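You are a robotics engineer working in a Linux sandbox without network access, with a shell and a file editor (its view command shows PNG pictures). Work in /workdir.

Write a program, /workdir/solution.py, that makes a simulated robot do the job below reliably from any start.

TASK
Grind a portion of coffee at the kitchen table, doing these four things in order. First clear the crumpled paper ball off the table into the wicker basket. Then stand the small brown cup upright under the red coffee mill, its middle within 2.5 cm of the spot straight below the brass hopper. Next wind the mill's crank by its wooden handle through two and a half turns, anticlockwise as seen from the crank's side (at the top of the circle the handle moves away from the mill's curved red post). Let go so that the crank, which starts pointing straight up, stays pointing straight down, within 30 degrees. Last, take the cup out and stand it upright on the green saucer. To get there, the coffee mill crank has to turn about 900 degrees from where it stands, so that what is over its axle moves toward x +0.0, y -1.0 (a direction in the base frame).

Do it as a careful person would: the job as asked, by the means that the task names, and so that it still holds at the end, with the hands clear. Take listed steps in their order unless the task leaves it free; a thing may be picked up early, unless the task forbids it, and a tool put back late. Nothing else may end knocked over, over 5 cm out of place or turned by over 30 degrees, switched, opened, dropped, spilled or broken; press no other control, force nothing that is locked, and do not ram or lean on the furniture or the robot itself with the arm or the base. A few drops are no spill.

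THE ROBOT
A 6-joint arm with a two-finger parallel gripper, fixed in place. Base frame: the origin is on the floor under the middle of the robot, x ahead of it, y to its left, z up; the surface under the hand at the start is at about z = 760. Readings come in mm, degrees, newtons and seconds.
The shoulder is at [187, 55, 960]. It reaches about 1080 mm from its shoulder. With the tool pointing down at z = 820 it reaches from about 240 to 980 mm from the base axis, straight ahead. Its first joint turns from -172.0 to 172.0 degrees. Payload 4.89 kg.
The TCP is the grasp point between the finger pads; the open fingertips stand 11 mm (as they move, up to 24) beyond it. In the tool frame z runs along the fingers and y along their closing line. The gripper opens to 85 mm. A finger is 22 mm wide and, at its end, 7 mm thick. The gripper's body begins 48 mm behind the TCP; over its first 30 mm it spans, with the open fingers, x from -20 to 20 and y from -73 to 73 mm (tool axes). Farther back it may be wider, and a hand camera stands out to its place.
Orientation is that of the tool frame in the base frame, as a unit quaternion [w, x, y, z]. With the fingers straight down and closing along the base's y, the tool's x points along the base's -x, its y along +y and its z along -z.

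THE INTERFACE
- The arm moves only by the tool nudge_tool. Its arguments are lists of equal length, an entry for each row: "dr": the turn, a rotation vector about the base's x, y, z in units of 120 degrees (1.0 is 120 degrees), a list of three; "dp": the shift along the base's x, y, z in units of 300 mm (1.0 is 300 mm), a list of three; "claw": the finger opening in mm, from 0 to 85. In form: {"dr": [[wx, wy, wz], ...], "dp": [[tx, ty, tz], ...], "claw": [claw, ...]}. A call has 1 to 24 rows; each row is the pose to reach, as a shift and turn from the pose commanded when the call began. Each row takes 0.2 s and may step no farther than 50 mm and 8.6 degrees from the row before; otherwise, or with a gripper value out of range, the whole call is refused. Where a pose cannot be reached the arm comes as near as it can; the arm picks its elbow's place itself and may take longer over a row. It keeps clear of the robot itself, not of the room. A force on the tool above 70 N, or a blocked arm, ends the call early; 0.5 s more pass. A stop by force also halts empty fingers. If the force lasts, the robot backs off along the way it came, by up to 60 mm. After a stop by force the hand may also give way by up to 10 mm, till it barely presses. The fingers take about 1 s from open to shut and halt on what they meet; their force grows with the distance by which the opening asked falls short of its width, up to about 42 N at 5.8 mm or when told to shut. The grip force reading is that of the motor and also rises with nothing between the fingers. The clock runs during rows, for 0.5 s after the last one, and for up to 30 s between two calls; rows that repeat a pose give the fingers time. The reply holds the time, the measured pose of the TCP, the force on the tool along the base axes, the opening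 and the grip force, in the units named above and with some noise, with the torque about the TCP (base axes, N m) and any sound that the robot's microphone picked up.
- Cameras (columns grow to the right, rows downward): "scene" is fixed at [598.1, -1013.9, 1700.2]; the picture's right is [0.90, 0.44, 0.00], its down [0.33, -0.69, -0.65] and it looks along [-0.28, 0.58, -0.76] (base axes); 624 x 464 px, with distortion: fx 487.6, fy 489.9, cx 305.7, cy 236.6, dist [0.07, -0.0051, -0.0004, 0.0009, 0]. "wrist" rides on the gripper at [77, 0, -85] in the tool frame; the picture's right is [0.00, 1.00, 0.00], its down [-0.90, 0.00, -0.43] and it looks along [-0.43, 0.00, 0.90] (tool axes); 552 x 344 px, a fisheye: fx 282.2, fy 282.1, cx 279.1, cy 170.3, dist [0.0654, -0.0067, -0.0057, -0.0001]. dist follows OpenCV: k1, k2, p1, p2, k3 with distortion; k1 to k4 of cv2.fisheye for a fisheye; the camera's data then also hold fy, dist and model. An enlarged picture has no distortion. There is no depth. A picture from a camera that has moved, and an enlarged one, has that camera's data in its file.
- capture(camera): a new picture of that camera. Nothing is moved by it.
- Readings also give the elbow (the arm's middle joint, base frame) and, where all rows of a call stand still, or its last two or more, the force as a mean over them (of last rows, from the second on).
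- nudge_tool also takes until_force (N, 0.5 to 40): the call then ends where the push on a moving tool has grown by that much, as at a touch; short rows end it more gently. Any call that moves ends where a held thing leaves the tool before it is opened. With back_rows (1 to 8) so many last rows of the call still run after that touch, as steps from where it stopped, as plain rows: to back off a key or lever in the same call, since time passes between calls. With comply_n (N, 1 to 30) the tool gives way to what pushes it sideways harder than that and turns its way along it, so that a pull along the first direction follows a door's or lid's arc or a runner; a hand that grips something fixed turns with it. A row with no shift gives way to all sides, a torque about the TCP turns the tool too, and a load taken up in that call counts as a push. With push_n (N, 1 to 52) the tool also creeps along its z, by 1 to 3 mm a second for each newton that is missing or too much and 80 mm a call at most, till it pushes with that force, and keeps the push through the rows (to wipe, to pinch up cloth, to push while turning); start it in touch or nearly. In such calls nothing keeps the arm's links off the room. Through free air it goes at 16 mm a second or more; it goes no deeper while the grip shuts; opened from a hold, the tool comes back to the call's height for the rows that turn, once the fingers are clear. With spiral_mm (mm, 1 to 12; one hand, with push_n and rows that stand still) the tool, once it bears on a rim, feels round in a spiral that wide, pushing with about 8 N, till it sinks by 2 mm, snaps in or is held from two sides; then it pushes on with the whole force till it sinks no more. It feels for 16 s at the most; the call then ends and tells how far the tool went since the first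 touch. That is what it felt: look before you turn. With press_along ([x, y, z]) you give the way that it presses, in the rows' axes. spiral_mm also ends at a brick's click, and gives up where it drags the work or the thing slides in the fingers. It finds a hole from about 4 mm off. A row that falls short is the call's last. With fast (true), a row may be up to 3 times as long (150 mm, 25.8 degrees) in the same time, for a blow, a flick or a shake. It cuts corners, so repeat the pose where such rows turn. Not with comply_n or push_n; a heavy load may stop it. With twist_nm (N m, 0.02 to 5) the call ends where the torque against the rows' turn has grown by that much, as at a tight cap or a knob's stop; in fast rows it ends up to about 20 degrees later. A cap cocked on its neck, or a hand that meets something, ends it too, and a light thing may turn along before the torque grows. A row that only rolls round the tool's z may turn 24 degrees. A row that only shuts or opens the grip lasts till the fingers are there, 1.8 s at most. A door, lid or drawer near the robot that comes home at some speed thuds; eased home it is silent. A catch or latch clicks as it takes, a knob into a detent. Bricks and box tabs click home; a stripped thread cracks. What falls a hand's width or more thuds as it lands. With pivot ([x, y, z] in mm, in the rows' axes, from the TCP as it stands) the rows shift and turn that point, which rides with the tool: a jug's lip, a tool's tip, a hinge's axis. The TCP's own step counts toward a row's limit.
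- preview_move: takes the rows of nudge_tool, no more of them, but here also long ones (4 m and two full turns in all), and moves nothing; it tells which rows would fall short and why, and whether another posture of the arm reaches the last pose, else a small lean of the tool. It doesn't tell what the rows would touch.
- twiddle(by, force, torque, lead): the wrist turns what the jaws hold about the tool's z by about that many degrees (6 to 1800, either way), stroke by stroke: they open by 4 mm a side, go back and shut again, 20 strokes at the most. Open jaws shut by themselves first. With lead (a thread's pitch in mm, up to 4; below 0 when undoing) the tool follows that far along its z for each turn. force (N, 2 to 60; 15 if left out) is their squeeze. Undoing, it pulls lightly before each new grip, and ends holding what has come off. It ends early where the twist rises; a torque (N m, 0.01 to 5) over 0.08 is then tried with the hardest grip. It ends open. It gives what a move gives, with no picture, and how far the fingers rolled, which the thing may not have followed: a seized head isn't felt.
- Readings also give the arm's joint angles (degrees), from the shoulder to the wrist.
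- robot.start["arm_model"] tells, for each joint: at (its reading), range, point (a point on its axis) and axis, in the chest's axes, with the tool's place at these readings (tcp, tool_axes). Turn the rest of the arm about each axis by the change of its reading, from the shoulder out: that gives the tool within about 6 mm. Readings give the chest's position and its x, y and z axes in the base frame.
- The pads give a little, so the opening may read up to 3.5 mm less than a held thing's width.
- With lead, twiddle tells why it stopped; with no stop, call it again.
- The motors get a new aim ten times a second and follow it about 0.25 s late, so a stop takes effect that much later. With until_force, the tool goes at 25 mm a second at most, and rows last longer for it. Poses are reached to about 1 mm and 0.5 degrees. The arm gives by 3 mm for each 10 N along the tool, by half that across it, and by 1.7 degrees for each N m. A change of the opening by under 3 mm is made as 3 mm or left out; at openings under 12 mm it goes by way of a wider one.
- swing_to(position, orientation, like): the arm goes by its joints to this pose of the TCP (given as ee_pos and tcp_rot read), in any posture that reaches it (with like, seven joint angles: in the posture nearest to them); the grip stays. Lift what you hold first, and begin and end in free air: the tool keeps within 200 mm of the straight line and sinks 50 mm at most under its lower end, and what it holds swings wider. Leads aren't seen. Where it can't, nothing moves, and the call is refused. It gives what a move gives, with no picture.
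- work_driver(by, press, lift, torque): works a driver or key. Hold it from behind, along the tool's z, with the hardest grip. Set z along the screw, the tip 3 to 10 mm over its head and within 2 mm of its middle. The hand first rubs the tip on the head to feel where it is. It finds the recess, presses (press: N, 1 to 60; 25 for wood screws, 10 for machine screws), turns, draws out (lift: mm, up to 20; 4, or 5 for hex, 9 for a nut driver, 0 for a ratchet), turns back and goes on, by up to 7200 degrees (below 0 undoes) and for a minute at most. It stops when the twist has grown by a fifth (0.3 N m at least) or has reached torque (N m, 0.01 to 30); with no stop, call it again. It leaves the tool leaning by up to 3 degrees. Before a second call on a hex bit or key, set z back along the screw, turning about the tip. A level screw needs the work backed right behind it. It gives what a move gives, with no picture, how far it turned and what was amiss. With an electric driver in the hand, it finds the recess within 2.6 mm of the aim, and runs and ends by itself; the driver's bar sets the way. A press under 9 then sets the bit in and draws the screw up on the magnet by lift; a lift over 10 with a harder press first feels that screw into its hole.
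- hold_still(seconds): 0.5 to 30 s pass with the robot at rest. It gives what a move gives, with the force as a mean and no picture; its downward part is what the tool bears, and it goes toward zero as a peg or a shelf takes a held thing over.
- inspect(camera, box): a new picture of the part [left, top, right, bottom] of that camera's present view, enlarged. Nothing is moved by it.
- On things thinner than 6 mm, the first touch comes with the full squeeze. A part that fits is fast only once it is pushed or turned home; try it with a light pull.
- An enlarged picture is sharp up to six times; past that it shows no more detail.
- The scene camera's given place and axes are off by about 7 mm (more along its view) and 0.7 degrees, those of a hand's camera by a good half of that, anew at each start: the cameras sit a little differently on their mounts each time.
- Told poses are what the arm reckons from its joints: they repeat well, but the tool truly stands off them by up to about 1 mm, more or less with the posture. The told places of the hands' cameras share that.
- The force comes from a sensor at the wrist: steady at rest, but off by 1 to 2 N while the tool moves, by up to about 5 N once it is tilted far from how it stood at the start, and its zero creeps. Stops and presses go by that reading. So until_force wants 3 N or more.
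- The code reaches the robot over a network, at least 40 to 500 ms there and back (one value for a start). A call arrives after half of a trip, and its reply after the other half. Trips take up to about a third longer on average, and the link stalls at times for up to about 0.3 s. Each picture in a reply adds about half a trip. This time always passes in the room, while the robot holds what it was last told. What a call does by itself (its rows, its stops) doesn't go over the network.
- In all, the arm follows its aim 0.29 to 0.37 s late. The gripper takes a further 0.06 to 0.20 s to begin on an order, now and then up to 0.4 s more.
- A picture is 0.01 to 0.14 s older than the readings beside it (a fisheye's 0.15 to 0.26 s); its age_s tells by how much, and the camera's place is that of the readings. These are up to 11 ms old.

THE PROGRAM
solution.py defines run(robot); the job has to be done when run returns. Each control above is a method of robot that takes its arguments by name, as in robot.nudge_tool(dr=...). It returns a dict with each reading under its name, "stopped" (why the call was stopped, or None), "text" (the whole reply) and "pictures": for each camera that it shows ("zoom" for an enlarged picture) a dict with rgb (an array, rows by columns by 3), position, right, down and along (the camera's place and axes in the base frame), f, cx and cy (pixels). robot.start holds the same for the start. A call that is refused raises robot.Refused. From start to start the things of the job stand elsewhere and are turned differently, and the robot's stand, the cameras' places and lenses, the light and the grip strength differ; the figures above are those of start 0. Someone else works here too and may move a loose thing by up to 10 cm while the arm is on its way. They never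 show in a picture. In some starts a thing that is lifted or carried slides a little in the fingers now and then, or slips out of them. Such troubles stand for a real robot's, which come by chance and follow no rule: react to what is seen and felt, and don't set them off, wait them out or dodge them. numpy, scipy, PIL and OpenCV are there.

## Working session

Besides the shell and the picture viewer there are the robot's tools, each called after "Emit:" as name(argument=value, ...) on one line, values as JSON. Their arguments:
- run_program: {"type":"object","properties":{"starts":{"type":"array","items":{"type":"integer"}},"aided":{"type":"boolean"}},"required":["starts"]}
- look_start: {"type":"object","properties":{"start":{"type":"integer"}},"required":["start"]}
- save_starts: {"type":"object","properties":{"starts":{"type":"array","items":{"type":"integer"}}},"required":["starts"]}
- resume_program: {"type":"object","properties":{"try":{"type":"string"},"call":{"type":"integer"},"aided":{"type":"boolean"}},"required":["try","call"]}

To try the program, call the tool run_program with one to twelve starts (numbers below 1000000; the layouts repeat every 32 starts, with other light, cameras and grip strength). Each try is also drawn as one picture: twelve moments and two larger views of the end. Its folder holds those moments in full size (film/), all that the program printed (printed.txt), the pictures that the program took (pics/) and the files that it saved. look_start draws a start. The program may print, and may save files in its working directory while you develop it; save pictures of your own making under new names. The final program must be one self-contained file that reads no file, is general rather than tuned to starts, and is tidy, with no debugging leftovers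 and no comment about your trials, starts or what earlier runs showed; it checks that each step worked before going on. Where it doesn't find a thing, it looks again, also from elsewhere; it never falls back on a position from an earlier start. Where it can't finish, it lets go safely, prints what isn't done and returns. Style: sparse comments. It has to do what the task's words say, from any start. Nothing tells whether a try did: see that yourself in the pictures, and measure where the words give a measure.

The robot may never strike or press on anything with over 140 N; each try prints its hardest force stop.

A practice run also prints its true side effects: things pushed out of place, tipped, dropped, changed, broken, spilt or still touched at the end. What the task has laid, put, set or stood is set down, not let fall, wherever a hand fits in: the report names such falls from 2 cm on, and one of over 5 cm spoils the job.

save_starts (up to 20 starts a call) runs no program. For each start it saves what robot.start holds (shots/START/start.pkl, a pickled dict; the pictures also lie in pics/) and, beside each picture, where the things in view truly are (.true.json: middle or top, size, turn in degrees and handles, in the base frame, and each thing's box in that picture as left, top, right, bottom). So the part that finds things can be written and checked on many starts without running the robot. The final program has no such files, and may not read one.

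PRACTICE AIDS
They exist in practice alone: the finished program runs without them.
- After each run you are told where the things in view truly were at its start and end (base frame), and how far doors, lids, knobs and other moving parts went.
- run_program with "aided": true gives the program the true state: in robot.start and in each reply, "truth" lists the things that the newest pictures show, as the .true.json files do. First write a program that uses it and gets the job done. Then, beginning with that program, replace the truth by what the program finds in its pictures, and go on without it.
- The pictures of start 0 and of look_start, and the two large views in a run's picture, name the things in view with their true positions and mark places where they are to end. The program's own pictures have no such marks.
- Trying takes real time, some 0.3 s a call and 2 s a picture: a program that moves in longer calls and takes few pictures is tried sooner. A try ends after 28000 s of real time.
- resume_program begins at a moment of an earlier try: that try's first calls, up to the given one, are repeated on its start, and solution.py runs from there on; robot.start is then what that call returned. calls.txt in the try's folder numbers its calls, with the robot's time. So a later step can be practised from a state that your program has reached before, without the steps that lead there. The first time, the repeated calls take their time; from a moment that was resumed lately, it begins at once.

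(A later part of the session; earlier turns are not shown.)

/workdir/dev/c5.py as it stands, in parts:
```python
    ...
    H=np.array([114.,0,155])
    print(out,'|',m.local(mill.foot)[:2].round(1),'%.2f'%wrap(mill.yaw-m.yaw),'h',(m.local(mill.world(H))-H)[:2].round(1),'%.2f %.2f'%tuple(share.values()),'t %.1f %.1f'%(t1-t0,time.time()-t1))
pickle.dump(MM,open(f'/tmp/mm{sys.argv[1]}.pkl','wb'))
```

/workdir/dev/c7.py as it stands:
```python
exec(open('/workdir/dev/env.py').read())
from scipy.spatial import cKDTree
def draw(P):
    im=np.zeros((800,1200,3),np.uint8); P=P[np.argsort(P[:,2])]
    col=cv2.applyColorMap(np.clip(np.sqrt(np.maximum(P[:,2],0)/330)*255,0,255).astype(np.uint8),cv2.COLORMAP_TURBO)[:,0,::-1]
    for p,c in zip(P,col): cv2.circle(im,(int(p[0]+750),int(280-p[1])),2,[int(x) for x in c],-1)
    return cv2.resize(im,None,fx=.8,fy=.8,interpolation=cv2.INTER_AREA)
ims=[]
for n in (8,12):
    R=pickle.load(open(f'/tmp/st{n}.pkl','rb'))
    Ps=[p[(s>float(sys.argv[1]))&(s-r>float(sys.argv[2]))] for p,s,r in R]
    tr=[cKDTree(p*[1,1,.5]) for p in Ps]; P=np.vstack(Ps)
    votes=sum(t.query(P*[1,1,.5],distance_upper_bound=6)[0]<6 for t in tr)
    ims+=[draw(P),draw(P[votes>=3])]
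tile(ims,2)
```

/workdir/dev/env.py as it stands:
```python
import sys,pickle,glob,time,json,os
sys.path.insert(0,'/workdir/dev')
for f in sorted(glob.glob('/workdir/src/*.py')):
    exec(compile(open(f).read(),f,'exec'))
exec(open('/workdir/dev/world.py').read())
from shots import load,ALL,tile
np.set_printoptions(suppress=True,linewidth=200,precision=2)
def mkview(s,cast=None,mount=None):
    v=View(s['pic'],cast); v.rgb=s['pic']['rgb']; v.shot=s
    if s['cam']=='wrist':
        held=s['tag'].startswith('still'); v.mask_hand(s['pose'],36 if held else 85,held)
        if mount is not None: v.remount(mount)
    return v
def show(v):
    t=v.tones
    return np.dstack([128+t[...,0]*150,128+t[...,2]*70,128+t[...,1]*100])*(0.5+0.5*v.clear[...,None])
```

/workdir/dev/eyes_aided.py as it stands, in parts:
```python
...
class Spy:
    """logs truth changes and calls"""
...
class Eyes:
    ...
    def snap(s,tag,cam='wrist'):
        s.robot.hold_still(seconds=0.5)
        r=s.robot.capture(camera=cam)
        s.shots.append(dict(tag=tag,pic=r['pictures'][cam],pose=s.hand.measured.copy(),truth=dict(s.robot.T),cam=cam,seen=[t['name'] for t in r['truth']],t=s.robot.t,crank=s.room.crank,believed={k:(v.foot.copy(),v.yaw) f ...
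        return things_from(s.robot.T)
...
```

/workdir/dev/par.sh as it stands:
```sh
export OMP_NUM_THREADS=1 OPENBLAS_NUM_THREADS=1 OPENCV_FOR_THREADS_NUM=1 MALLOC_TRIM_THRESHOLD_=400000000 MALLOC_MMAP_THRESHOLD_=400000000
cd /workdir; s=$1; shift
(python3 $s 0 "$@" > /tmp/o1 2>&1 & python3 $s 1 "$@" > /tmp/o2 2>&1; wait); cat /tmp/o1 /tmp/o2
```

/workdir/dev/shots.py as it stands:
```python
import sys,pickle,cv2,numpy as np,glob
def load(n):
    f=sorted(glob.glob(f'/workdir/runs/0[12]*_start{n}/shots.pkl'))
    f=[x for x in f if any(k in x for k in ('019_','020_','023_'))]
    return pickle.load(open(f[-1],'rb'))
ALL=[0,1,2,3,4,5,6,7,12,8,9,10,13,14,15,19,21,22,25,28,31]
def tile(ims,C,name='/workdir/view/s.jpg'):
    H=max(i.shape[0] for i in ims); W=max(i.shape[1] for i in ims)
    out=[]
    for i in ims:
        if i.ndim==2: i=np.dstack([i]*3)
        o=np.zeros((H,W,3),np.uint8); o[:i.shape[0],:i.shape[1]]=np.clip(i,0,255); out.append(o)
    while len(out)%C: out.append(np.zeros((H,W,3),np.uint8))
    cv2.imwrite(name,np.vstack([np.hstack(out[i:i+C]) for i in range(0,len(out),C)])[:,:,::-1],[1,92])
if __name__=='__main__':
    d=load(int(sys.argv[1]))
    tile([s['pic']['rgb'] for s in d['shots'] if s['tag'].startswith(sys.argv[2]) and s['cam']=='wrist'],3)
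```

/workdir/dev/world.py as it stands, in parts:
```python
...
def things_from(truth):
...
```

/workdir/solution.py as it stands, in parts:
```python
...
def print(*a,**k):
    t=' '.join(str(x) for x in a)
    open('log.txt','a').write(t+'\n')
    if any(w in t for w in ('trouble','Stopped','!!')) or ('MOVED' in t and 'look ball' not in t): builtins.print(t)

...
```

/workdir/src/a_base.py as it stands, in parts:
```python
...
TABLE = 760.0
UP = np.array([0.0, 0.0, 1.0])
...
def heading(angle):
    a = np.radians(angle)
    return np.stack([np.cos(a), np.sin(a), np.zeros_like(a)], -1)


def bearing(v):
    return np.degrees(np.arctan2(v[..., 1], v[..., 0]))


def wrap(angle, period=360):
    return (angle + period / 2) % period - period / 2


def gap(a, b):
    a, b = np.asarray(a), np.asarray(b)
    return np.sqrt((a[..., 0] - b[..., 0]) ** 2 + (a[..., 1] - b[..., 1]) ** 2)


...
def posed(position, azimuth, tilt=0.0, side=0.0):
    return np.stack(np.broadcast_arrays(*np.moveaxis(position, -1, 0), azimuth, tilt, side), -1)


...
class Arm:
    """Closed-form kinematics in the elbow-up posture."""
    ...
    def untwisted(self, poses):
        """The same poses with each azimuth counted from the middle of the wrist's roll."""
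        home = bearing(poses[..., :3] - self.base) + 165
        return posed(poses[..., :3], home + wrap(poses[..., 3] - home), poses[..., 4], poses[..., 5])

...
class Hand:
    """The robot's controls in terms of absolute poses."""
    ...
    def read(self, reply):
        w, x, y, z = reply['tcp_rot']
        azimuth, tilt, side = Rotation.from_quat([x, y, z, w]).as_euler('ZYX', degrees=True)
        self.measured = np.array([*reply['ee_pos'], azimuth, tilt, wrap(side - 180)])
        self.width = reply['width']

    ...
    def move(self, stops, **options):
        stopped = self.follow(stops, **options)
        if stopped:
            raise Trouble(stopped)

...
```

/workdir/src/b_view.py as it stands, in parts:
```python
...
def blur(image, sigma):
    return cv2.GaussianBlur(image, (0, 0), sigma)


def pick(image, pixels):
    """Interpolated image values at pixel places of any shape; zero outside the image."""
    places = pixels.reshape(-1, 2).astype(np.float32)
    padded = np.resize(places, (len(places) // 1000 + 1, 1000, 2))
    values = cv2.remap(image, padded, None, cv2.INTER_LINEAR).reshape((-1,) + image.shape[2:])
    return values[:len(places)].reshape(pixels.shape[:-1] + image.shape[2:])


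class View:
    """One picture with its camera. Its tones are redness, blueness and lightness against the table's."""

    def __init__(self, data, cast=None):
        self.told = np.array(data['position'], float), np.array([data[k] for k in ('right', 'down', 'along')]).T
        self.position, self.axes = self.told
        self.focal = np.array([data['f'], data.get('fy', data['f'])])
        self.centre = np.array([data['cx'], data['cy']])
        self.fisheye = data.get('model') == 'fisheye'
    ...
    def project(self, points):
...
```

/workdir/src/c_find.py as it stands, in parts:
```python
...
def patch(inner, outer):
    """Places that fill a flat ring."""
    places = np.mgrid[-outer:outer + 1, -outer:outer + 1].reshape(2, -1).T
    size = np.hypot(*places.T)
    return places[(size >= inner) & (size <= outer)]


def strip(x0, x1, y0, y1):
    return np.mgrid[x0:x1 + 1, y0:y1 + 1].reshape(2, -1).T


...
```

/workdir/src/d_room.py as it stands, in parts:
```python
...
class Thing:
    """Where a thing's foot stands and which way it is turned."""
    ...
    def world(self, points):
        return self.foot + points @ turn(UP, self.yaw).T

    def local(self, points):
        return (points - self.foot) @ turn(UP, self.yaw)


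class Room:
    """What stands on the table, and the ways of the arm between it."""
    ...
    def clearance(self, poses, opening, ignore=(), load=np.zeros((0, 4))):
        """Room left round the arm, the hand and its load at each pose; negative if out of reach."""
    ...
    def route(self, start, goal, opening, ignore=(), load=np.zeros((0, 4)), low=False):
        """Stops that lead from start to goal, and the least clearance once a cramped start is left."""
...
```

View /workdir/view/s.jpg

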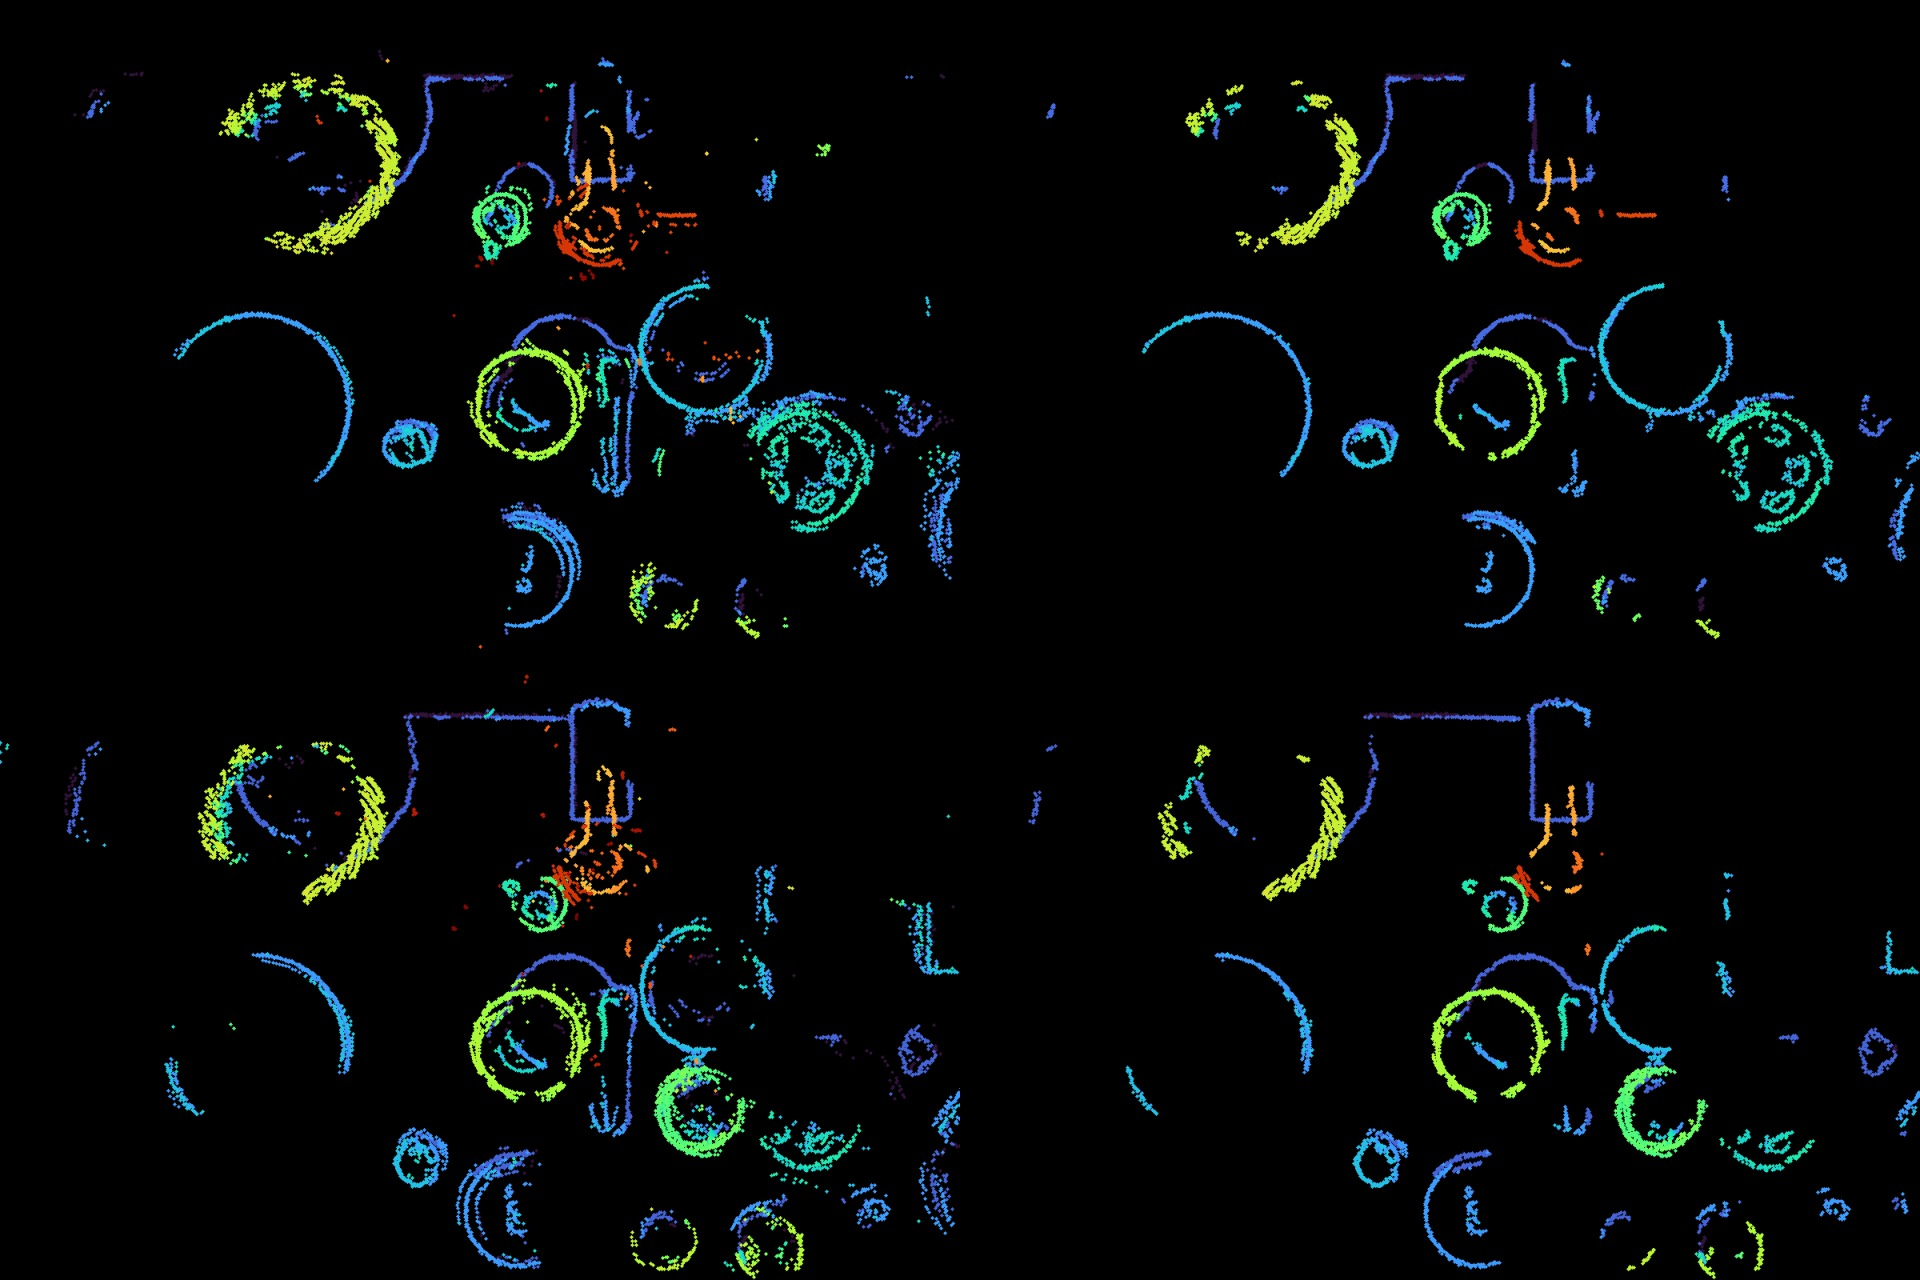

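```bash
cd /workdir && cat > dev/collect2.py <<'E'

class Slab:
    def distance(s,p): return p[...,2]-TABLE-350
def run(robot):
    spy=Spy(robot); arm=Arm(robot.start); hand=Hand(spy,arm); room=Room(arm); room.clutter=Slab(); eyes=Eyes(spy,hand,room)
    mill=things_from(spy.T)['mill']
    cs=[mill.world(np.array(c,float)) for c in ((160,-40,0),(-110,-140,0),(-370,0,0))]
    if gap(cs[0],hand.pose)>gap(cs[-1],hand.pose): cs=cs[::-1]
    for c in cs:
        home=bearing(arm.base-c); order=np.arange(-100,101,40.)
        if hand.pose[3]>arm.untwisted(posed(c,home))[3]: order=order[::-1]
        poses=arm.untwisted(posed(c+40*heading(home+order)+heading(home)*np.array([0,25,-25,50,-50,75,-75,100,130,160,200,250])[:,None,None]+430*UP,home+order,3.))
        ok=room.clearance(poses,85)>25
        k=np.argmax(ok.sum(1)); print(k,ok[k].sum(),end='; ')
        for p in poses[k][ok[k]]:
            stops,r=room.route(hand.pose,p,85); hand.move(stops); eyes.snap('survey')
    eyes.snap('survey','scene')
    pickle.dump(dict(shots=eyes.shots,start={k:v for k,v in robot.start.items() if k!='pictures'}),open('shots.pkl','wb'))
    print(spy.t)
E
cat src/a_base.py src/d_room.py dev/world.py dev/eyes_aided.py dev/collect2.py > solution.py; python3 - <<'E'
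import pickle
z=[pickle.load(open(f'/workdir/shots/{n}/start.pkl','rb'))['ee_pos'][2] for n in range(112)]
print(min(z),max(z))
E
```

```text
1117.1 1223.0
```

Emit:
run_program(starts=[2,5,12,14,25,28,11,17], aided=true)

```text
start 2: the program ran to its end; ended at 70 s after 56 calls; force stops 0; side effects: none; picture: runs/024_start2/film.png
truly, at the start (base frame, mm): paper ball middle [758.0, 130.0, 778.0], turned -178.0 degrees; wicker basket middle [474.0, -6.0, 812.0], turned 145.0 degrees; coffee cup middle [445.0, 253.0, 789.0], turned 139.0 degrees; spot under the coffee mill top [545.0, 370.0, 760.0], turned 90.0 degrees; coffee mill crank middle [545.0, 450.0, 963.0], turned to 0.0 degrees (shut 0.0, open 360.0); glass saucer middle [700.0, 500.0, 771.0], turned 90.0 degrees; nutcracker lever middle [510.0, 630.0, 950.0], turned to 0.0 degrees (shut 0.0, open 76.0)
truly, at the end (base frame, mm): paper ball middle [758.0, 130.0, 778.0], turned -178.0 degrees; wicker basket middle [474.0, -6.0, 812.0], turned 145.0 degrees; coffee cup middle [445.0, 253.0, 789.0], turned 139.0 degrees; spot under the coffee mill top [545.0, 370.0, 760.0], turned 90.0 degrees; coffee mill crank middle [545.0, 450.0, 963.0], turned to 0.0 degrees (shut 0.0, open 360.0); glass saucer middle [700.0, 500.0, 771.0], turned 90.0 degrees; kitchen roll middle [580.0, -260.0, 880.0], turned 90.0 degrees
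truly, parts that move: coffee mill crank turns from 0 (shut) to 360 (open) degrees: 0 at the start, 0 to 0 on the way, 0 at the end; nutcracker lever turns from 0 (shut) to 76 (open) degrees: 0 at the start, 0 to 0 on the way, 0 at the end; pastry press lever turns from 0 (shut) to 76 (open) degrees: 0 at the start, 0 to 0 on the way, 0 at the end
0 6; 0 6; 0 6; 69.8

start 5: the program ran to its end; ended at 63 s after 56 calls; force stops 0; side effects: none; picture: runs/024_start5/film.png
truly, at the start (base frame, mm): paper ball middle [922.0, -31.0, 778.0], turned -21.0 degrees; wicker basket middle [540.0, -198.0, 812.0], turned 99.0 degrees; coffee cup middle [523.0, 28.0, 789.0], turned -130.0 degrees; spot under the coffee mill top [595.0, 220.0, 760.0], turned 90.0 degrees; coffee mill crank middle [595.0, 300.0, 963.0], turned to 0.0 degrees (shut 0.0, open 360.0); glass saucer middle [750.0, 350.0, 771.0], turned 90.0 degrees; nutcracker lever middle [560.0, 480.0, 950.0], turned to 0.0 degrees (shut 0.0, open 76.0); pastry press lever middle [536.0, 720.0, 943.0], turned to 0.0 degrees (shut 0.0, open 76.0)
truly, at the end (base frame, mm): paper ball middle [922.0, -31.0, 778.0], turned -21.0 degrees; wicker basket middle [540.0, -198.0, 812.0], turned 99.0 degrees; coffee cup middle [523.0, 28.0, 789.0], turned -130.0 degrees; spot under the coffee mill top [595.0, 220.0, 760.0], turned 90.0 degrees; coffee mill crank middle [595.0, 300.0, 963.0], turned to 0.0 degrees (shut 0.0, open 360.0); glass saucer middle [750.0, 350.0, 771.0], turned 90.0 degrees; kitchen roll middle [630.0, -410.0, 880.0], turned 90.0 degrees
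truly, parts that move: coffee mill crank turns from 0 (shut) to 360 (open) degrees: 0 at the start, 0 to 0 on the way, 0 at the end; nutcracker lever turns from 0 (shut) to 76 (open) degrees: 0 at the start, 0 to 0 on the way, 0 at the end; pastry press lever turns from 0 (shut) to 76 (open) degrees: 0 at the start, 0 to 0 on the way, 0 at the end
0 6; 0 6; 0 6; 62.9

start 12: the program ran to its end; ended at 67 s after 56 calls; force stops 0; side effects: none; picture: runs/024_start12/film.png
truly, at the start (base frame, mm): paper ball middle [820.0, -408.0, 778.0], turned 141.0 degrees; wicker basket middle [399.0, -212.0, 812.0], turned -162.0 degrees; coffee cup middle [691.0, -73.0, 789.0], turned -161.0 degrees; spot under the coffee mill top [718.0, 18.0, 760.0], turned 45.0 degrees; coffee mill crank middle [774.0, 74.0, 963.0], turned to 0.0 degrees (shut 0.0, open 360.0); glass saucer middle [919.0, 0.0, 771.0], turned 45.0 degrees; kitchen roll middle [297.0, -453.0, 880.0], turned 45.0 degrees; glass plate middle [578.0, -448.0, 770.0], turned 45.0 degrees
truly, at the end (base frame, mm): paper ball middle [820.0, -408.0, 778.0], turned 141.0 degrees; wicker basket middle [399.0, -212.0, 812.0], turned -162.0 degrees; coffee cup middle [691.0, -73.0, 789.0], turned -161.0 degrees; spot under the coffee mill top [718.0, 18.0, 760.0], turned 45.0 degrees; coffee mill crank middle [774.0, 74.0, 963.0], turned to 0.0 degrees (shut 0.0, open 360.0); glass saucer middle [919.0, 0.0, 771.0], turned 45.0 degrees; nutcracker lever middle [877.0, 226.0, 950.0], turned to 0.0 degrees (shut 0.0, open 76.0); pastry press lever middle [1030.0, 412.0, 943.0], turned to 0.0 degrees (shut 0.0, open 76.0); nutcracker middle [903.0, 200.0, 801.0], turned 45.0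 degrees
truly, parts that move: coffee mill crank turns from 0 (shut) to 360 (open) degrees: 0 at the start, 0 to 0 on the way, 0 at the end; nutcracker lever turns from 0 (shut) to 76 (open) degrees: 0 at the start, 0 to 0 on the way, 0 at the end; pastry press lever turns from 0 (shut) to 76 (open) degrees: 0 at the start, 0 to 0 on the way, 0 at the end
0 6; 0 6; 3 6; 67.1

start 14: the program ran to its end; ended at 63 s after 56 calls; force stops 0; side effects: none; picture: runs/024_start14/film.png
truly, at the start (base frame, mm): paper ball middle [580.0, -339.0, 778.0], turned -30.0 degrees; wicker basket middle [296.0, -397.0, 812.0], turned -134.0 degrees; coffee cup middle [465.0, -304.0, 789.0], turned -66.0 degrees; spot under the coffee mill top [576.0, -195.0, 760.0], turned 45.0 degrees; coffee mill crank middle [633.0, -138.0, 963.0], turned to 0.0 degrees (shut 0.0, open 360.0); glass saucer middle [778.0, -212.0, 771.0], turned 45.0 degrees; nutcracker lever middle [735.0, 14.0, 950.0], turned to 0.0 degrees (shut 0.0, open 76.0); mortar middle [672.0, -417.0, 804.0], turned 45.0 degrees
truly, at the end (base frame, mm): paper ball middle [580.0, -339.0, 778.0], turned -30.0 degrees; wicker basket middle [296.0, -397.0, 812.0], turned -134.0 degrees; coffee cup middle [465.0, -304.0, 789.0], turned -66.0 degrees; spot under the coffee mill top [576.0, -195.0, 760.0], turned 45.0 degrees; coffee mill crank middle [633.0, -138.0, 963.0], turned to 0.0 degrees (shut 0.0, open 360.0); glass saucer middle [778.0, -212.0, 771.0], turned 45.0 degrees; kitchen roll middle [155.0, -665.0, 880.0], turned 45.0 degrees
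truly, parts that move: coffee mill crank turns from 0 (shut) to 360 (open) degrees: 0 at the start, 0 to 0 on the way, 0 at the end; nutcracker lever turns from 0 (shut) to 76 (open) degrees: 0 at the start, 0 to 0 on the way, 0 at the end; pastry press lever turns from 0 (shut) to 76 (open) degrees: 0 at the start, 0 to 0 on the way, 0 at the end
0 6; 0 6; 0 6; 62.8

start 25: the program ran to its end; ended at 85 s after 56 calls; force stops 0; side effects: none; picture: runs/024_start25/film.png
truly, at the start (base frame, mm): paper ball middle [782.0, 40.0, 778.0], turned -178.0 degrees; wicker basket middle [477.0, -15.0, 812.0], turned -17.0 degrees; coffee cup middle [447.0, 178.0, 789.0], turned -17.0 degrees; spot under the coffee mill top [545.0, 270.0, 760.0], turned 90.0 degrees; coffee mill crank middle [545.0, 350.0, 963.0], turned to 0.0 degrees (shut 0.0, open 360.0); glass saucer middle [700.0, 400.0, 771.0], turned 90.0 degrees
truly, at the end (base frame, mm): paper ball middle [782.0, 40.0, 778.0], turned -178.0 degrees; wicker basket middle [477.0, -15.0, 812.0], turned -17.0 degrees; coffee cup middle [447.0, 178.0, 789.0], turned -17.0 degrees; spot under the coffee mill top [545.0, 270.0, 760.0], turned 90.0 degrees; coffee mill crank middle [545.0, 350.0, 963.0], turned to 0.0 degrees (shut 0.0, open 360.0); glass saucer middle [700.0, 400.0, 771.0], turned 90.0 degrees; nutcracker lever middle [510.0, 530.0, 950.0], turned to 0.0 degrees (shut 0.0, open 76.0); pastry press lever middle [486.0, 770.0, 943.0], turned to 0.0 degrees (shut 0.0, open 76.0); nutcracker middle [547.0, 530.0, 801.0], turned 90.0 degrees
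truly, parts that move: coffee mill crank turns from 0 (shut) to 360 (open) degrees: 0 at the start, 0 to 0 on the way, 0 at the end; nutcracker lever turns from 0 (shut) to 76 (open) degrees: 0 at the start, 0 to 0 on the way, 0 at the end; pastry press lever turns from 0 (shut) to 76 (open) degrees: 0 at the start, 0 to 0 on the way, 0 at the end
0 6; 0 6; 0 6; 83.7

start 28: the program ran to its end; ended at 69 s after 56 calls; force stops 0; side effects: none; picture: runs/024_start28/film.png
truly, at the start (base frame, mm): paper ball middle [824.0, -31.0, 778.0], turned 36.0 degrees; wicker basket middle [526.0, -187.0, 812.0], turned -73.0 degrees; coffee cup middle [467.0, 20.0, 789.0], turned 26.0 degrees; spot under the coffee mill top [595.0, 220.0, 760.0], turned 90.0 degrees; coffee mill crank middle [595.0, 300.0, 963.0], turned to 0.0 degrees (shut 0.0, open 360.0); glass saucer middle [750.0, 350.0, 771.0], turned 90.0 degrees; nutcracker lever middle [560.0, 480.0, 950.0], turned to 0.0 degrees (shut 0.0, open 76.0)
truly, at the end (base frame, mm): paper ball middle [824.0, -31.0, 778.0], turned 36.0 degrees; wicker basket middle [526.0, -187.0, 812.0], turned -73.0 degrees; coffee cup middle [467.0, 20.0, 789.0], turned 26.0 degrees; spot under the coffee mill top [595.0, 220.0, 760.0], turned 90.0 degrees; coffee mill crank middle [595.0, 300.0, 963.0], turned to 0.0 degrees (shut 0.0, open 360.0); glass saucer middle [750.0, 350.0, 771.0], turned 90.0 degrees; kitchen roll middle [630.0, -410.0, 880.0], turned 90.0 degrees
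truly, parts that move: coffee mill crank turns from 0 (shut) to 360 (open) degrees: 0 at the start, 0 to 0 on the way, 0 at the end; nutcracker lever turns from 0 (shut) to 76 (open) degrees: 0 at the start, 0 to 0 on the way, 0 at the end; pastry press lever turns from 0 (shut) to 76 (open) degrees: 0 at the start, 0 to 0 on the way, 0 at the end
0 6; 0 6; 0 6; 68.2

start 11: the program ran to its end; ended at 61 s after 56 calls; force stops 0; side effects: none; picture: runs/024_start11/film.png
truly, at the start (base frame, mm): paper ball middle [928.0, -5.0, 778.0], turned -59.0 degrees; wicker basket middle [507.0, -130.0, 812.0], turned -91.0 degrees; coffee cup middle [634.0, 90.0, 789.0], turned 81.0 degrees; spot under the coffee mill top [595.0, 220.0, 760.0], turned 90.0 degrees; coffee mill crank middle [595.0, 300.0, 963.0], turned to 0.0 degrees (shut 0.0, open 360.0); glass saucer middle [750.0, 350.0, 771.0], turned 90.0 degrees; nutcracker lever middle [560.0, 480.0, 950.0], turned to 0.0 degrees (shut 0.0, open 76.0)
truly, at the end (base frame, mm): paper ball middle [928.0, -5.0, 778.0], turned -59.0 degrees; wicker basket middle [507.0, -130.0, 812.0], turned -91.0 degrees; coffee cup middle [634.0, 90.0, 789.0], turned 81.0 degrees; spot under the coffee mill top [595.0, 220.0, 760.0], turned 90.0 degrees; coffee mill crank middle [595.0, 300.0, 963.0], turned to 0.0 degrees (shut 0.0, open 360.0); glass saucer middle [750.0, 350.0, 771.0], turned 90.0 degrees; kitchen roll middle [630.0, -410.0, 880.0], turned 90.0 degrees
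truly, parts that move: coffee mill crank turns from 0 (shut) to 360 (open) degrees: 0 at the start, 0 to 0 on the way, 0 at the end; nutcracker lever turns from 0 (shut) to 76 (open) degrees: 0 at the start, 0 to 0 on the way, 0 at the end; pastry press lever turns from 0 (shut) to 76 (open) degrees: 0 at the start, 0 to 0 on the way, 0 at the end
0 6; 0 6; 0 6; 61.1

start 17: the program ran to its end; ended at 80 s after 56 calls; force stops 0; side effects: none; picture: runs/024_start17/film.png
truly, at the start (base frame, mm): paper ball middle [939.0, 17.0, 778.0], turned -1.0 degrees; wicker basket middle [562.0, -195.0, 812.0], turned -84.0 degrees; coffee cup middle [689.0, 143.0, 789.0], turned -15.0 degrees; spot under the coffee mill top [645.0, 220.0, 760.0], turned 90.0 degrees; coffee mill crank middle [645.0, 300.0, 963.0], turned to 0.0 degrees (shut 0.0, open 360.0); glass saucer middle [800.0, 350.0, 771.0], turned 90.0 degrees; nutcracker lever middle [610.0, 480.0, 950.0], turned to 0.0 degrees (shut 0.0, open 76.0)
truly, at the end (base frame, mm): paper ball middle [939.0, 17.0, 778.0], turned -1.0 degrees; wicker basket middle [562.0, -195.0, 812.0], turned -84.0 degrees; coffee cup middle [689.0, 143.0, 789.0], turned -15.0 degrees; spot under the coffee mill top [645.0, 220.0, 760.0], turned 90.0 degrees; coffee mill crank middle [645.0, 300.0, 963.0], turned to 0.0 degrees (shut 0.0, open 360.0); glass saucer middle [800.0, 350.0, 771.0], turned 90.0 degrees; kitchen roll middle [680.0, -410.0, 880.0], turned 90.0 degrees
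truly, parts that move: coffee mill crank turns from 0 (shut) to 360 (open) degrees: 0 at the start, 0 to 0 on the way, 0 at the end; nutcracker lever turns from 0 (shut) to 76 (open) degrees: 0 at the start, 0 to 0 on the way, 0 at the end; pastry press lever turns from 0 (shut) to 76 (open) degrees: 0 at the start, 0 to 0 on the way, 0 at the end
0 6; 0 6; 0 6; 79.1
```

```bash
cd /workdir && cat > src/c_stereo.py <<'E'


class Overhead:
    """A picture redrawn as by a camera at the same place that looks straight down."""
    FOCAL, HALF = 240, 440

    def __init__(self, view):
        self.position = view.position
        slopes = np.moveaxis(np.mgrid[-self.HALF:self.HALF, -self.HALF:self.HALF], 0, -1) / self.FOCAL
        pixels = view.project(view.position + 100 * np.dstack([slopes, -np.ones(slopes.shape[:2])]))
        colour = blur(pick(view.colour, pixels), 0.8)
        clear = cv2.erode((pick(view.clear, pixels) > 0.9).astype(np.uint8), np.ones((9, 9)))
        self.edges = np.argwhere(cv2.Canny(cv2.convertScaleAbs(colour, alpha=100), 22, 50, L2gradient=True) * clear)[::3]
        texture = np.pad(colour - blur(colour, 3.5), ((4, 4), (4, 4), (0, 0)))
        self.patches = np.lib.stride_tricks.sliding_window_view(texture, (9, 9, 3))[:, :, 0, ::2, ::2]
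        comb = np.array([1, 0] * 4 + [1], np.float32)
        self.scale = clear / (np.sqrt(cv2.sepFilter2D((texture ** 2).sum(2), -1, comb, comb)[4:-4, 4:-4]) + 0.03)

    def texture(self, cells):
        i, j = np.clip(cells, 0, 2 * self.HALF - 1).T
        return self.patches[i, j].reshape(len(cells), -1), self.scale[i, j]

    def edge_points(self, others):
        """Places in the room of this picture's edges, where other pictures clearly show the same patch."""
        own, scale = self.texture(self.edges)
        top = self.position[2] - TABLE
        depths = 1 / np.linspace(1 / (top + 30), 1 / (top - 340), 120)
        slopes = (self.edges - self.HALF) / self.FOCAL
        agree = np.zeros((len(others), len(depths), len(own)), np.float32)
        for other, scores in zip(others, agree):
            apart = self.position - other.position
            for depth, score in zip(depths, scores):
                cells = np.rint((apart[:2] + depth * slopes) * self.FOCAL / (depth - apart[2])).astype(int)
                patches, scales = other.texture(cells + self.HALF)
                score[:] = np.einsum('ij,ij->i', own, patches) * scale * scales
        agree = np.sort(agree, 0)[-2:].mean(0)
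        best = agree.argmax(0)
        rival = np.where(np.abs(np.arange(len(depths))[:, None] - best) > 4, agree, -1).max(0)
        points = self.position + depths[best, None] * np.column_stack([slopes, -np.ones(len(own))])
        return points, agree.max(0), rival
E
cat >> dev/shots.py <<'E'
DENSE=[2,5,12,14,25,28,11,17]
def dense_load(n): return pickle.load(open(f'/workdir/runs/024_start{n}/shots.pkl','rb'))
E
sed -i 's/from shots import load,ALL,tile/from shots import load,ALL,tile,DENSE,dense_load/' dev/env.py
cat > dev/c6.py <<'E'
exec(open('/workdir/dev/env.py').read())
for n in DENSE[int(sys.argv[1])::2][:int(sys.argv[2])]:
    d=dense_load(n); S=[s for s in d['shots'] if s['tag']=='survey' and s['cam']=='wrist']
    T=things_from(S[-1]['truth']); m=T['mill']
    V=[mkview(s) for s in S]; cast=np.median([v.table[:2] for v in V],0); V=[mkview(s,cast) for s in S]
    t0=time.time()
    mill=Thing(m.foot+[3,-3,0],m.yaw+1.5); sau=Thing(T['saucer'].foot+[2,3,0])
    mount,share=fit(V,dict(mill=mill,saucer=sau),np.zeros(6))
    H=np.array([114.,0,155]); t=time.time()
    print(n,m.local(mill.foot)[:2].round(1),'%.2f'%wrap(mill.yaw-m.yaw),'h',(m.local(mill.world(H))-H)[:2].round(1),'%.2f %.2f'%tuple(share.values()),mount,'%.1f'%(t-t0),end=' ')
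    O=[Overhead(v) for v in V]; t1=time.time()
    R=[o.edge_points(sorted(O,key=lambda p:gap(p.position,o.position))[1:6]) for o in O]; print('%.1f %.1f'%(t1-t,time.time()-t1),np.mean([len(r[0]) for r in R]))
    pickle.dump([(m.local(p),s,r) for p,s,r in R],open(f'/tmp/st{n}.pkl','wb'))
E
sed -i 's/for n in (8,12):/for n in eval(sys.argv[3]):/; s/np.zeros((800,1200,3)/np.zeros((900,1300,3)/; s/280-p\[1\]/350-p[1]/; s/fx=.8,fy=.8/fx=.75,fy=.75/' dev/c7.py
bash dev/par.sh dev/c6.py 4; python3 dev/c7.py 0.7 0.03 12,14
```

```text
2 [-0.1  0.7] -0.01 h [-0.1  0.7] 0.79 0.95 [-1.29  3.67 -0.13 -0.34  0.19  0.55] 2.0 7.2 37.5 3296.3888888888887
12 [-0.2 -0.1] -0.14 h [-0.2 -0.4] 0.77 0.95 [ 0.43 -0.9  -5.31 -0.15  0.11 -0.17] 1.7 9.6 34.1 3118.1666666666665
25 [0.8 0.8] 0.05 h [0.8 0.9] 0.75 0.97 [2.95 3.66 6.89 0.22 0.22 0.4 ] 1.8 5.7 37.9 3736.8888888888887
11 [-0.   0.6] -0.04 h [-0.   0.5] 0.79 0.97 [ 1.18 -0.87  5.03 -0.05  0.47  0.35] 1.3 5.2 33.2 3170.277777777778
5 [-0.2  1.1] -0.07 h [-0.2  1. ] 0.81 0.98 [-0.98 -2.65  5.05 -0.55  0.05  0.42] 1.7 6.9 42.3 4039.0
14 [ 0.8 -0.1] -0.22 h [ 0.8 -0.5] 0.79 0.97 [-2.06  2.07  3.8  -0.17  0.21 -0.55] 1.8 10.0 37.6 3515.1111111111113
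28 [-0.   0.5] -0.19 h [-0.   0.1] 0.78 0.96 [ 0.16 -1.24  1.94 -0.19 -0.11  0.29] 2.0 5.7 33.7 2938.277777777778
17 [-0.2  0.1] -0.20 h [-0.2 -0.3] 0.80 0.97 [-1.86  1.11 -0.54 -0.26  0.1   0.32] 1.4 4.6 33.4 3202.6666666666665
```

View /workdir/view/s.jpg

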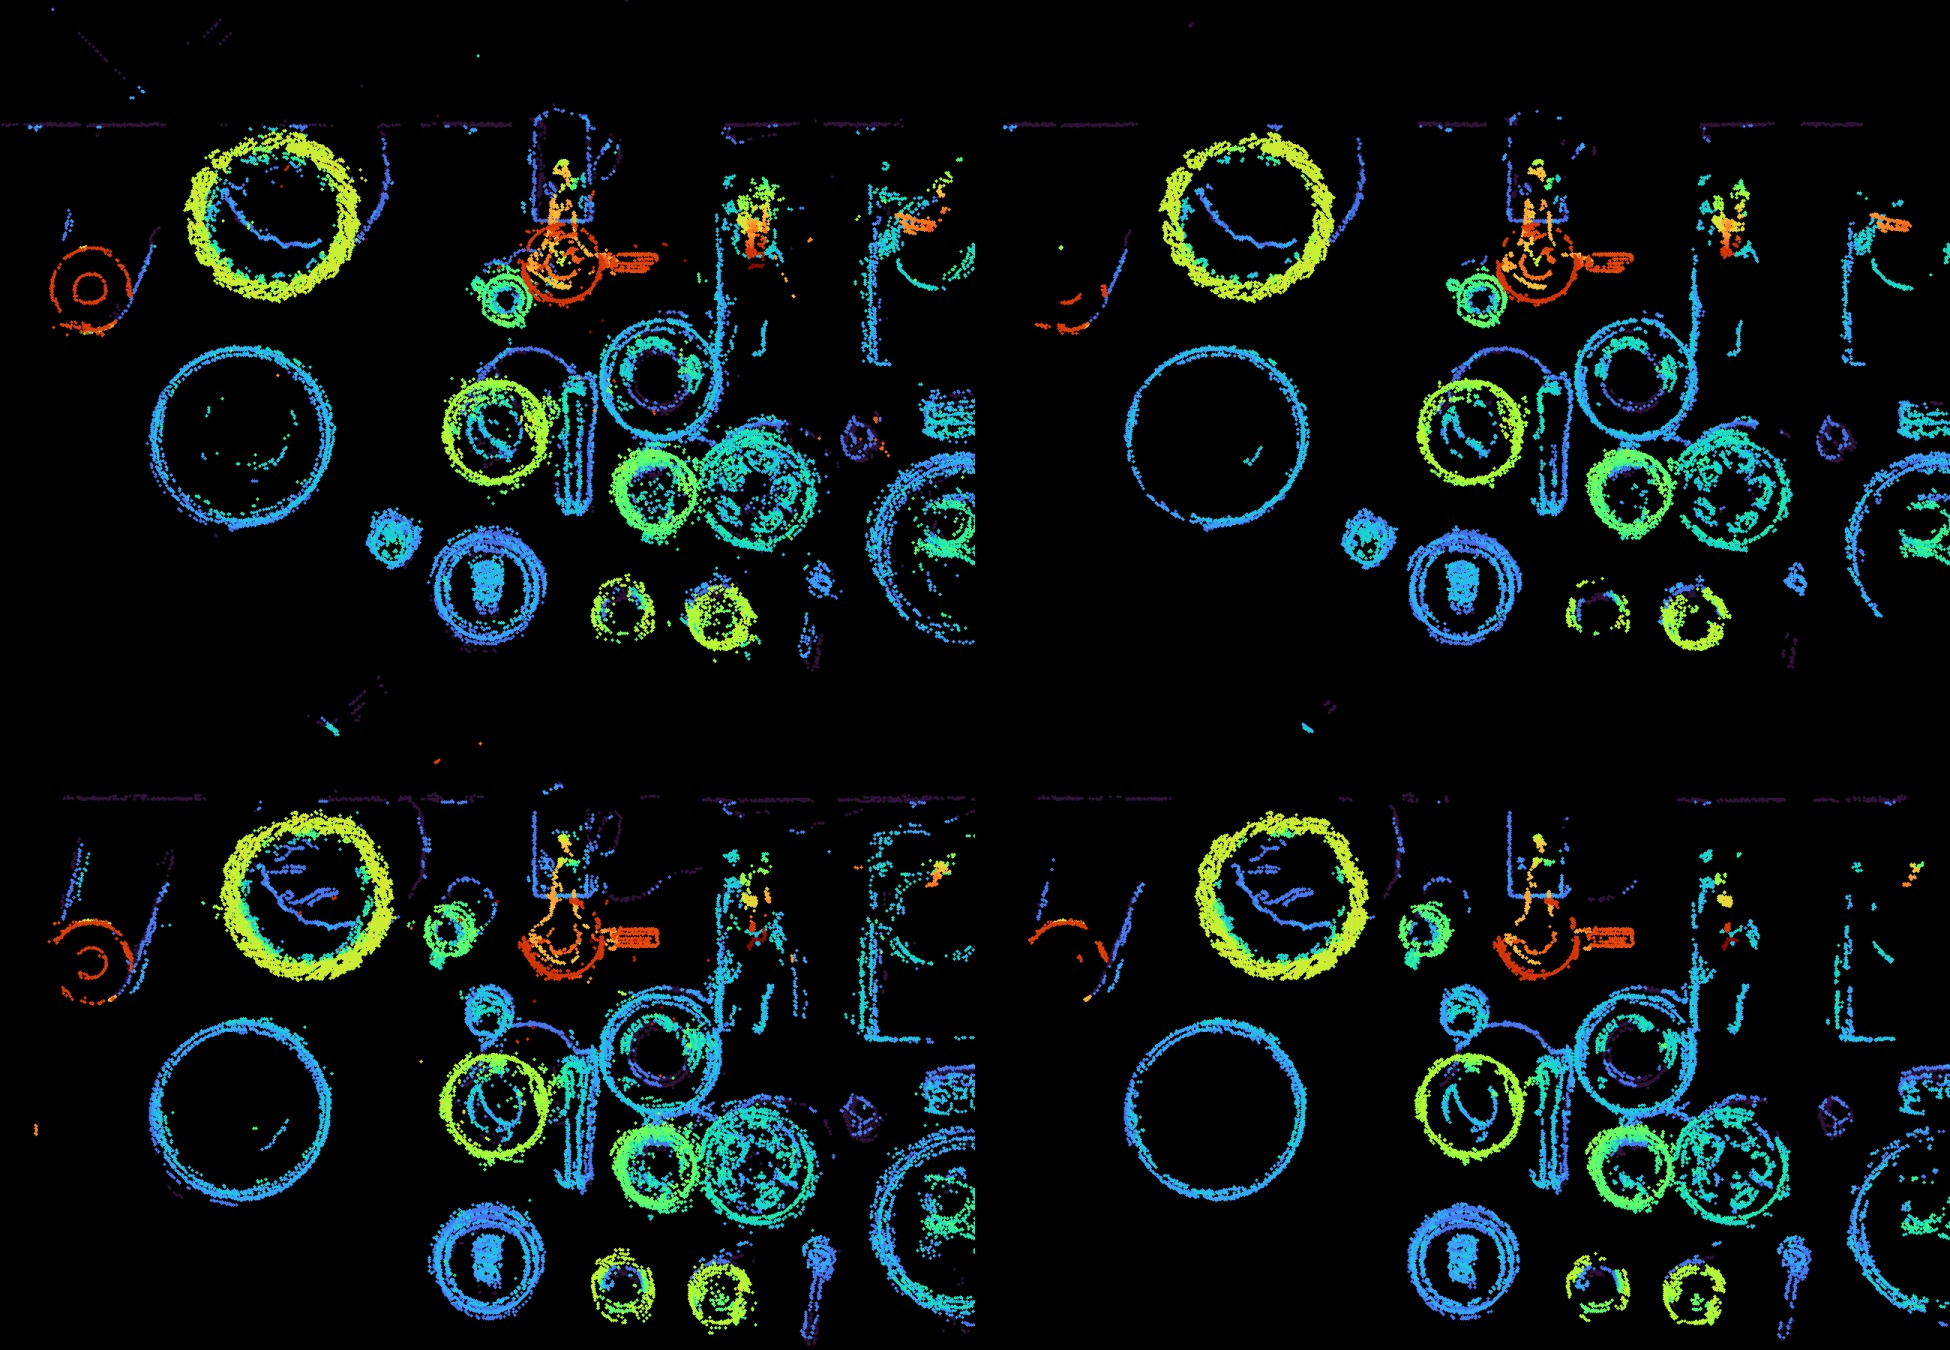

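```bash
cd /workdir && cat > src/c_stereo.py <<'E'


# ---------------------------------------------------------------- other things on the table

class Overhead:
    """A picture redrawn as by a camera at the same place that looks straight down."""
    FOCAL, HALF = 240, 400
    WINDOW = 2 * strip(-2, 2, -2, 2).astype(np.int16)

    def __init__(self, view):
        self.position = view.position
        cells = np.arange(-self.HALF, self.HALF + 8, 8) - 0.5
        sparse = view.project(view.position + np.dstack(np.broadcast_arrays(cells, cells[:, None], -self.FOCAL)))
        pixels = pick(sparse.astype(np.float32), (np.dstack(np.meshgrid(*[np.arange(2 * self.HALF)] * 2)) + 0.5) / 8)
        colour = blur(pick(view.colour, pixels), 0.8)
        clear = cv2.erode((pick(view.clear, pixels) > 0.9).astype(np.uint8), np.ones((9, 9)))
        edge = cv2.Canny(cv2.convertScaleAbs(colour, alpha=100), 22, 50, L2gradient=True) * clear
        self.edges = np.argwhere(edge)[::3, ::-1]
        self.texture = colour - blur(colour, 3.5)
        comb = np.array([1, 0] * 4 + [1], np.float32)
        self.scale = clear / (np.sqrt(cv2.sepFilter2D((self.texture ** 2).sum(2), -1, comb, comb)) + 0.03)

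    def patches(self, cells):
        cells = cells.astype(np.int16)[:, None]
        return (cv2.remap(self.texture, cells + self.WINDOW, None, cv2.INTER_NEAREST).reshape(len(cells), -1),
                cv2.remap(self.scale, cells, None, cv2.INTER_NEAREST)[:, 0])

    def edge_points(self, others):
        """Places in the room of this picture's edges, where two other pictures clearly show the same patch."""
        own, scale = self.patches(self.edges)
        top = self.position[2] - TABLE
        depths = 1 / np.linspace(1 / (top + 30), 1 / (top - 340), 110)
        slopes = (self.edges - self.HALF) / self.FOCAL
        agree = np.zeros((len(others), len(depths), len(own)), np.float32)
        for other, scores in zip(others, agree):
            apart = self.position - other.position
            for depth, score in zip(depths, scores):
                patches, scales = other.patches((apart[:2] + depth * slopes) * self.FOCAL / (depth - apart[2]) + self.HALF + 0.5)
                score[:] = np.einsum('ij,ij->i', own, patches) * scale * scales
        agree = np.sort(agree, 0)[-2:].mean(0)
        best = agree.argmax(0)
        rival = np.where(np.abs(np.arange(len(depths))[:, None] - best) > 4, agree, -1).max(0)
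        points = self.position + depths[best, None] * np.column_stack([slopes, -np.ones(len(own))])
        return points, agree.max(0), rival
E
python3 - <<'E'
s=open('/workdir/src/b_view.py').read()
old=s[s.index("    places = pixels.reshape(-1, 2)"):s.index("class View")]
new="""    places = pixels.reshape(-1, pixels.shape[-2], 2).astype(np.float32)
    return cv2.remap(image, places, None, cv2.INTER_LINEAR).reshape(pixels.shape[:-1] + image.shape[2:])


"""
open('/workdir/src/b_view.py','w').write(s.replace(old,new))
E
bash dev/par.sh dev/c6.py 4
cat > dev/c8.py <<'E'
exec(open('/workdir/dev/env.py').read())
from scipy.spatial import cKDTree
def draw(P):
    im=np.zeros((700,1100,3),np.uint8); P=P[np.argsort(P[:,2])]
    col=cv2.applyColorMap(np.clip(np.sqrt(np.maximum(P[:,2],0)/330)*255,0,255).astype(np.uint8),cv2.COLORMAP_TURBO)[:,0,::-1]
    for p,c in zip(P,col): cv2.circle(im,(int(p[0]+720),int(230-p[1])),3,[int(x) for x in c],-1)
    return cv2.resize(im,None,fx=.58,fy=.58,interpolation=cv2.INTER_AREA)
ims=[]
for n in DENSE:
    d=dense_load(n); T=things_from(d['shots'][-2]['truth']); m=T['mill']
    room=Room(None); room.things=T
    R=pickle.load(open(f'/tmp/st{n}.pkl','rb'))
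    Ps=[p[(s>float(sys.argv[1]))&(s-r>float(sys.argv[2]))] for p,s,r in R]
    tr=[cKDTree(p*[1,1,.5]) for p in Ps]; P=np.vstack(Ps); P=P[P[:,2]>12]
    votes=sum(t.query(P*[1,1,.5],distance_upper_bound=float(sys.argv[3]))[0]<99 for t in tr)
    P=P[votes>=int(sys.argv[4])]; P=P[room.distance(m.world(P))>float(sys.argv[5])]
    L=P[(abs(P[:,0]-262)<30)&(abs(P[:,1]-20)<70)]; M=P[(gap(P,[-90,-225])<85)&(P[:,2]>60)]
    print(n,len(P),'lever top',L[np.argsort(-L[:,2])[:2]].round().tolist(),'mortar r',np.percentile(gap(M,[-90,-225]),[50,90,99,100]).round(),'z',np.percentile(M[:,2],[50,90,99,100]).round())
    ims.append(draw(P))
tile(ims,3)
E
python3 dev/c8.py 0.7 0.03 6 3 14
```

```text
2 [-0.1  0.7] -0.01 h [-0.1  0.7] 0.79 0.95 [-1.29  3.67 -0.13 -0.34  0.19  0.55] 0.8 1.8 12.8 3163.0555555555557
12 [-0.2 -0.1] -0.14 h [-0.2 -0.4] 0.77 0.95 [ 0.43 -0.9  -5.31 -0.15  0.11 -0.17] 1.0 1.9 13.8 3028.222222222222
25 [0.8 0.8] 0.05 h [0.8 0.9] 0.75 0.97 [2.95 3.66 6.89 0.22 0.22 0.4 ] 0.7 1.6 10.8 3613.777777777778
11 [-0.   0.6] -0.04 h [-0.   0.5] 0.79 0.97 [ 1.18 -0.87  5.03 -0.05  0.47  0.35] 0.8 2.0 9.2 3108.777777777778
5 [-0.2  1.1] -0.07 h [-0.2  1. ] 0.81 0.98 [-0.98 -2.65  5.05 -0.55  0.05  0.42] 0.8 1.8 17.3 3886.3333333333335
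14 [ 0.8 -0.1] -0.22 h [ 0.8 -0.5] 0.79 0.97 [-2.06  2.07  3.8  -0.17  0.21 -0.55] 0.7 1.7 11.8 3440.0
28 [-0.   0.5] -0.19 h [-0.   0.1] 0.78 0.96 [ 0.16 -1.24  1.94 -0.19 -0.11  0.29] 0.7 1.4 8.5 2874.5555555555557
17 [-0.2  0.1] -0.20 h [-0.2 -0.3] 0.80 0.97 [-1.86  1.11 -0.54 -0.26  0.1   0.32] 0.8 1.7 9.7 3109.6111111111113
2 9863 lever top [[257.0, -2.0, 322.0], [261.0, -2.0, 322.0]] mortar r [66. 70. 78. 82.] z [ 81.  94.  94. 100.]
5 10425 lever top [[259.0, -1.0, 324.0], [258.0, -1.0, 324.0]] mortar r [67. 70. 74. 77.] z [ 83.  90.  96. 103.]
12 10288 lever top [[265.0, 21.0, 258.0], [262.0, 22.0, 258.0]] mortar r [66. 70. 79. 84.] z [ 80.  86. 105. 105.]
14 9937 lever top [[261.0, -2.0, 324.0], [263.0, -2.0, 322.0]] mortar r [66. 70. 76. 84.] z [82. 89. 89. 95.]
25 9624 lever top [[260.0, -1.0, 324.0], [258.0, -2.0, 324.0]] mortar r [66. 70. 76. 80.] z [82. 89. 92. 96.]
28 8790 lever top [[251.0, -5.0, 322.0], [253.0, -4.0, 322.0]] mortar r [67. 69. 74. 82.] z [ 82.  89.  95. 101.]
11 9224 lever top [[257.0, -2.0, 324.0], [260.0, -1.0, 324.0]] mortar r [67. 70. 76. 84.] z [83. 90. 96. 96.]
17 9156 lever top [[256.0, -2.0, 323.0], [249.0, -9.0, 323.0]] mortar r [66. 70. 75. 83.] z [ 81.  87.  94. 100.]
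```

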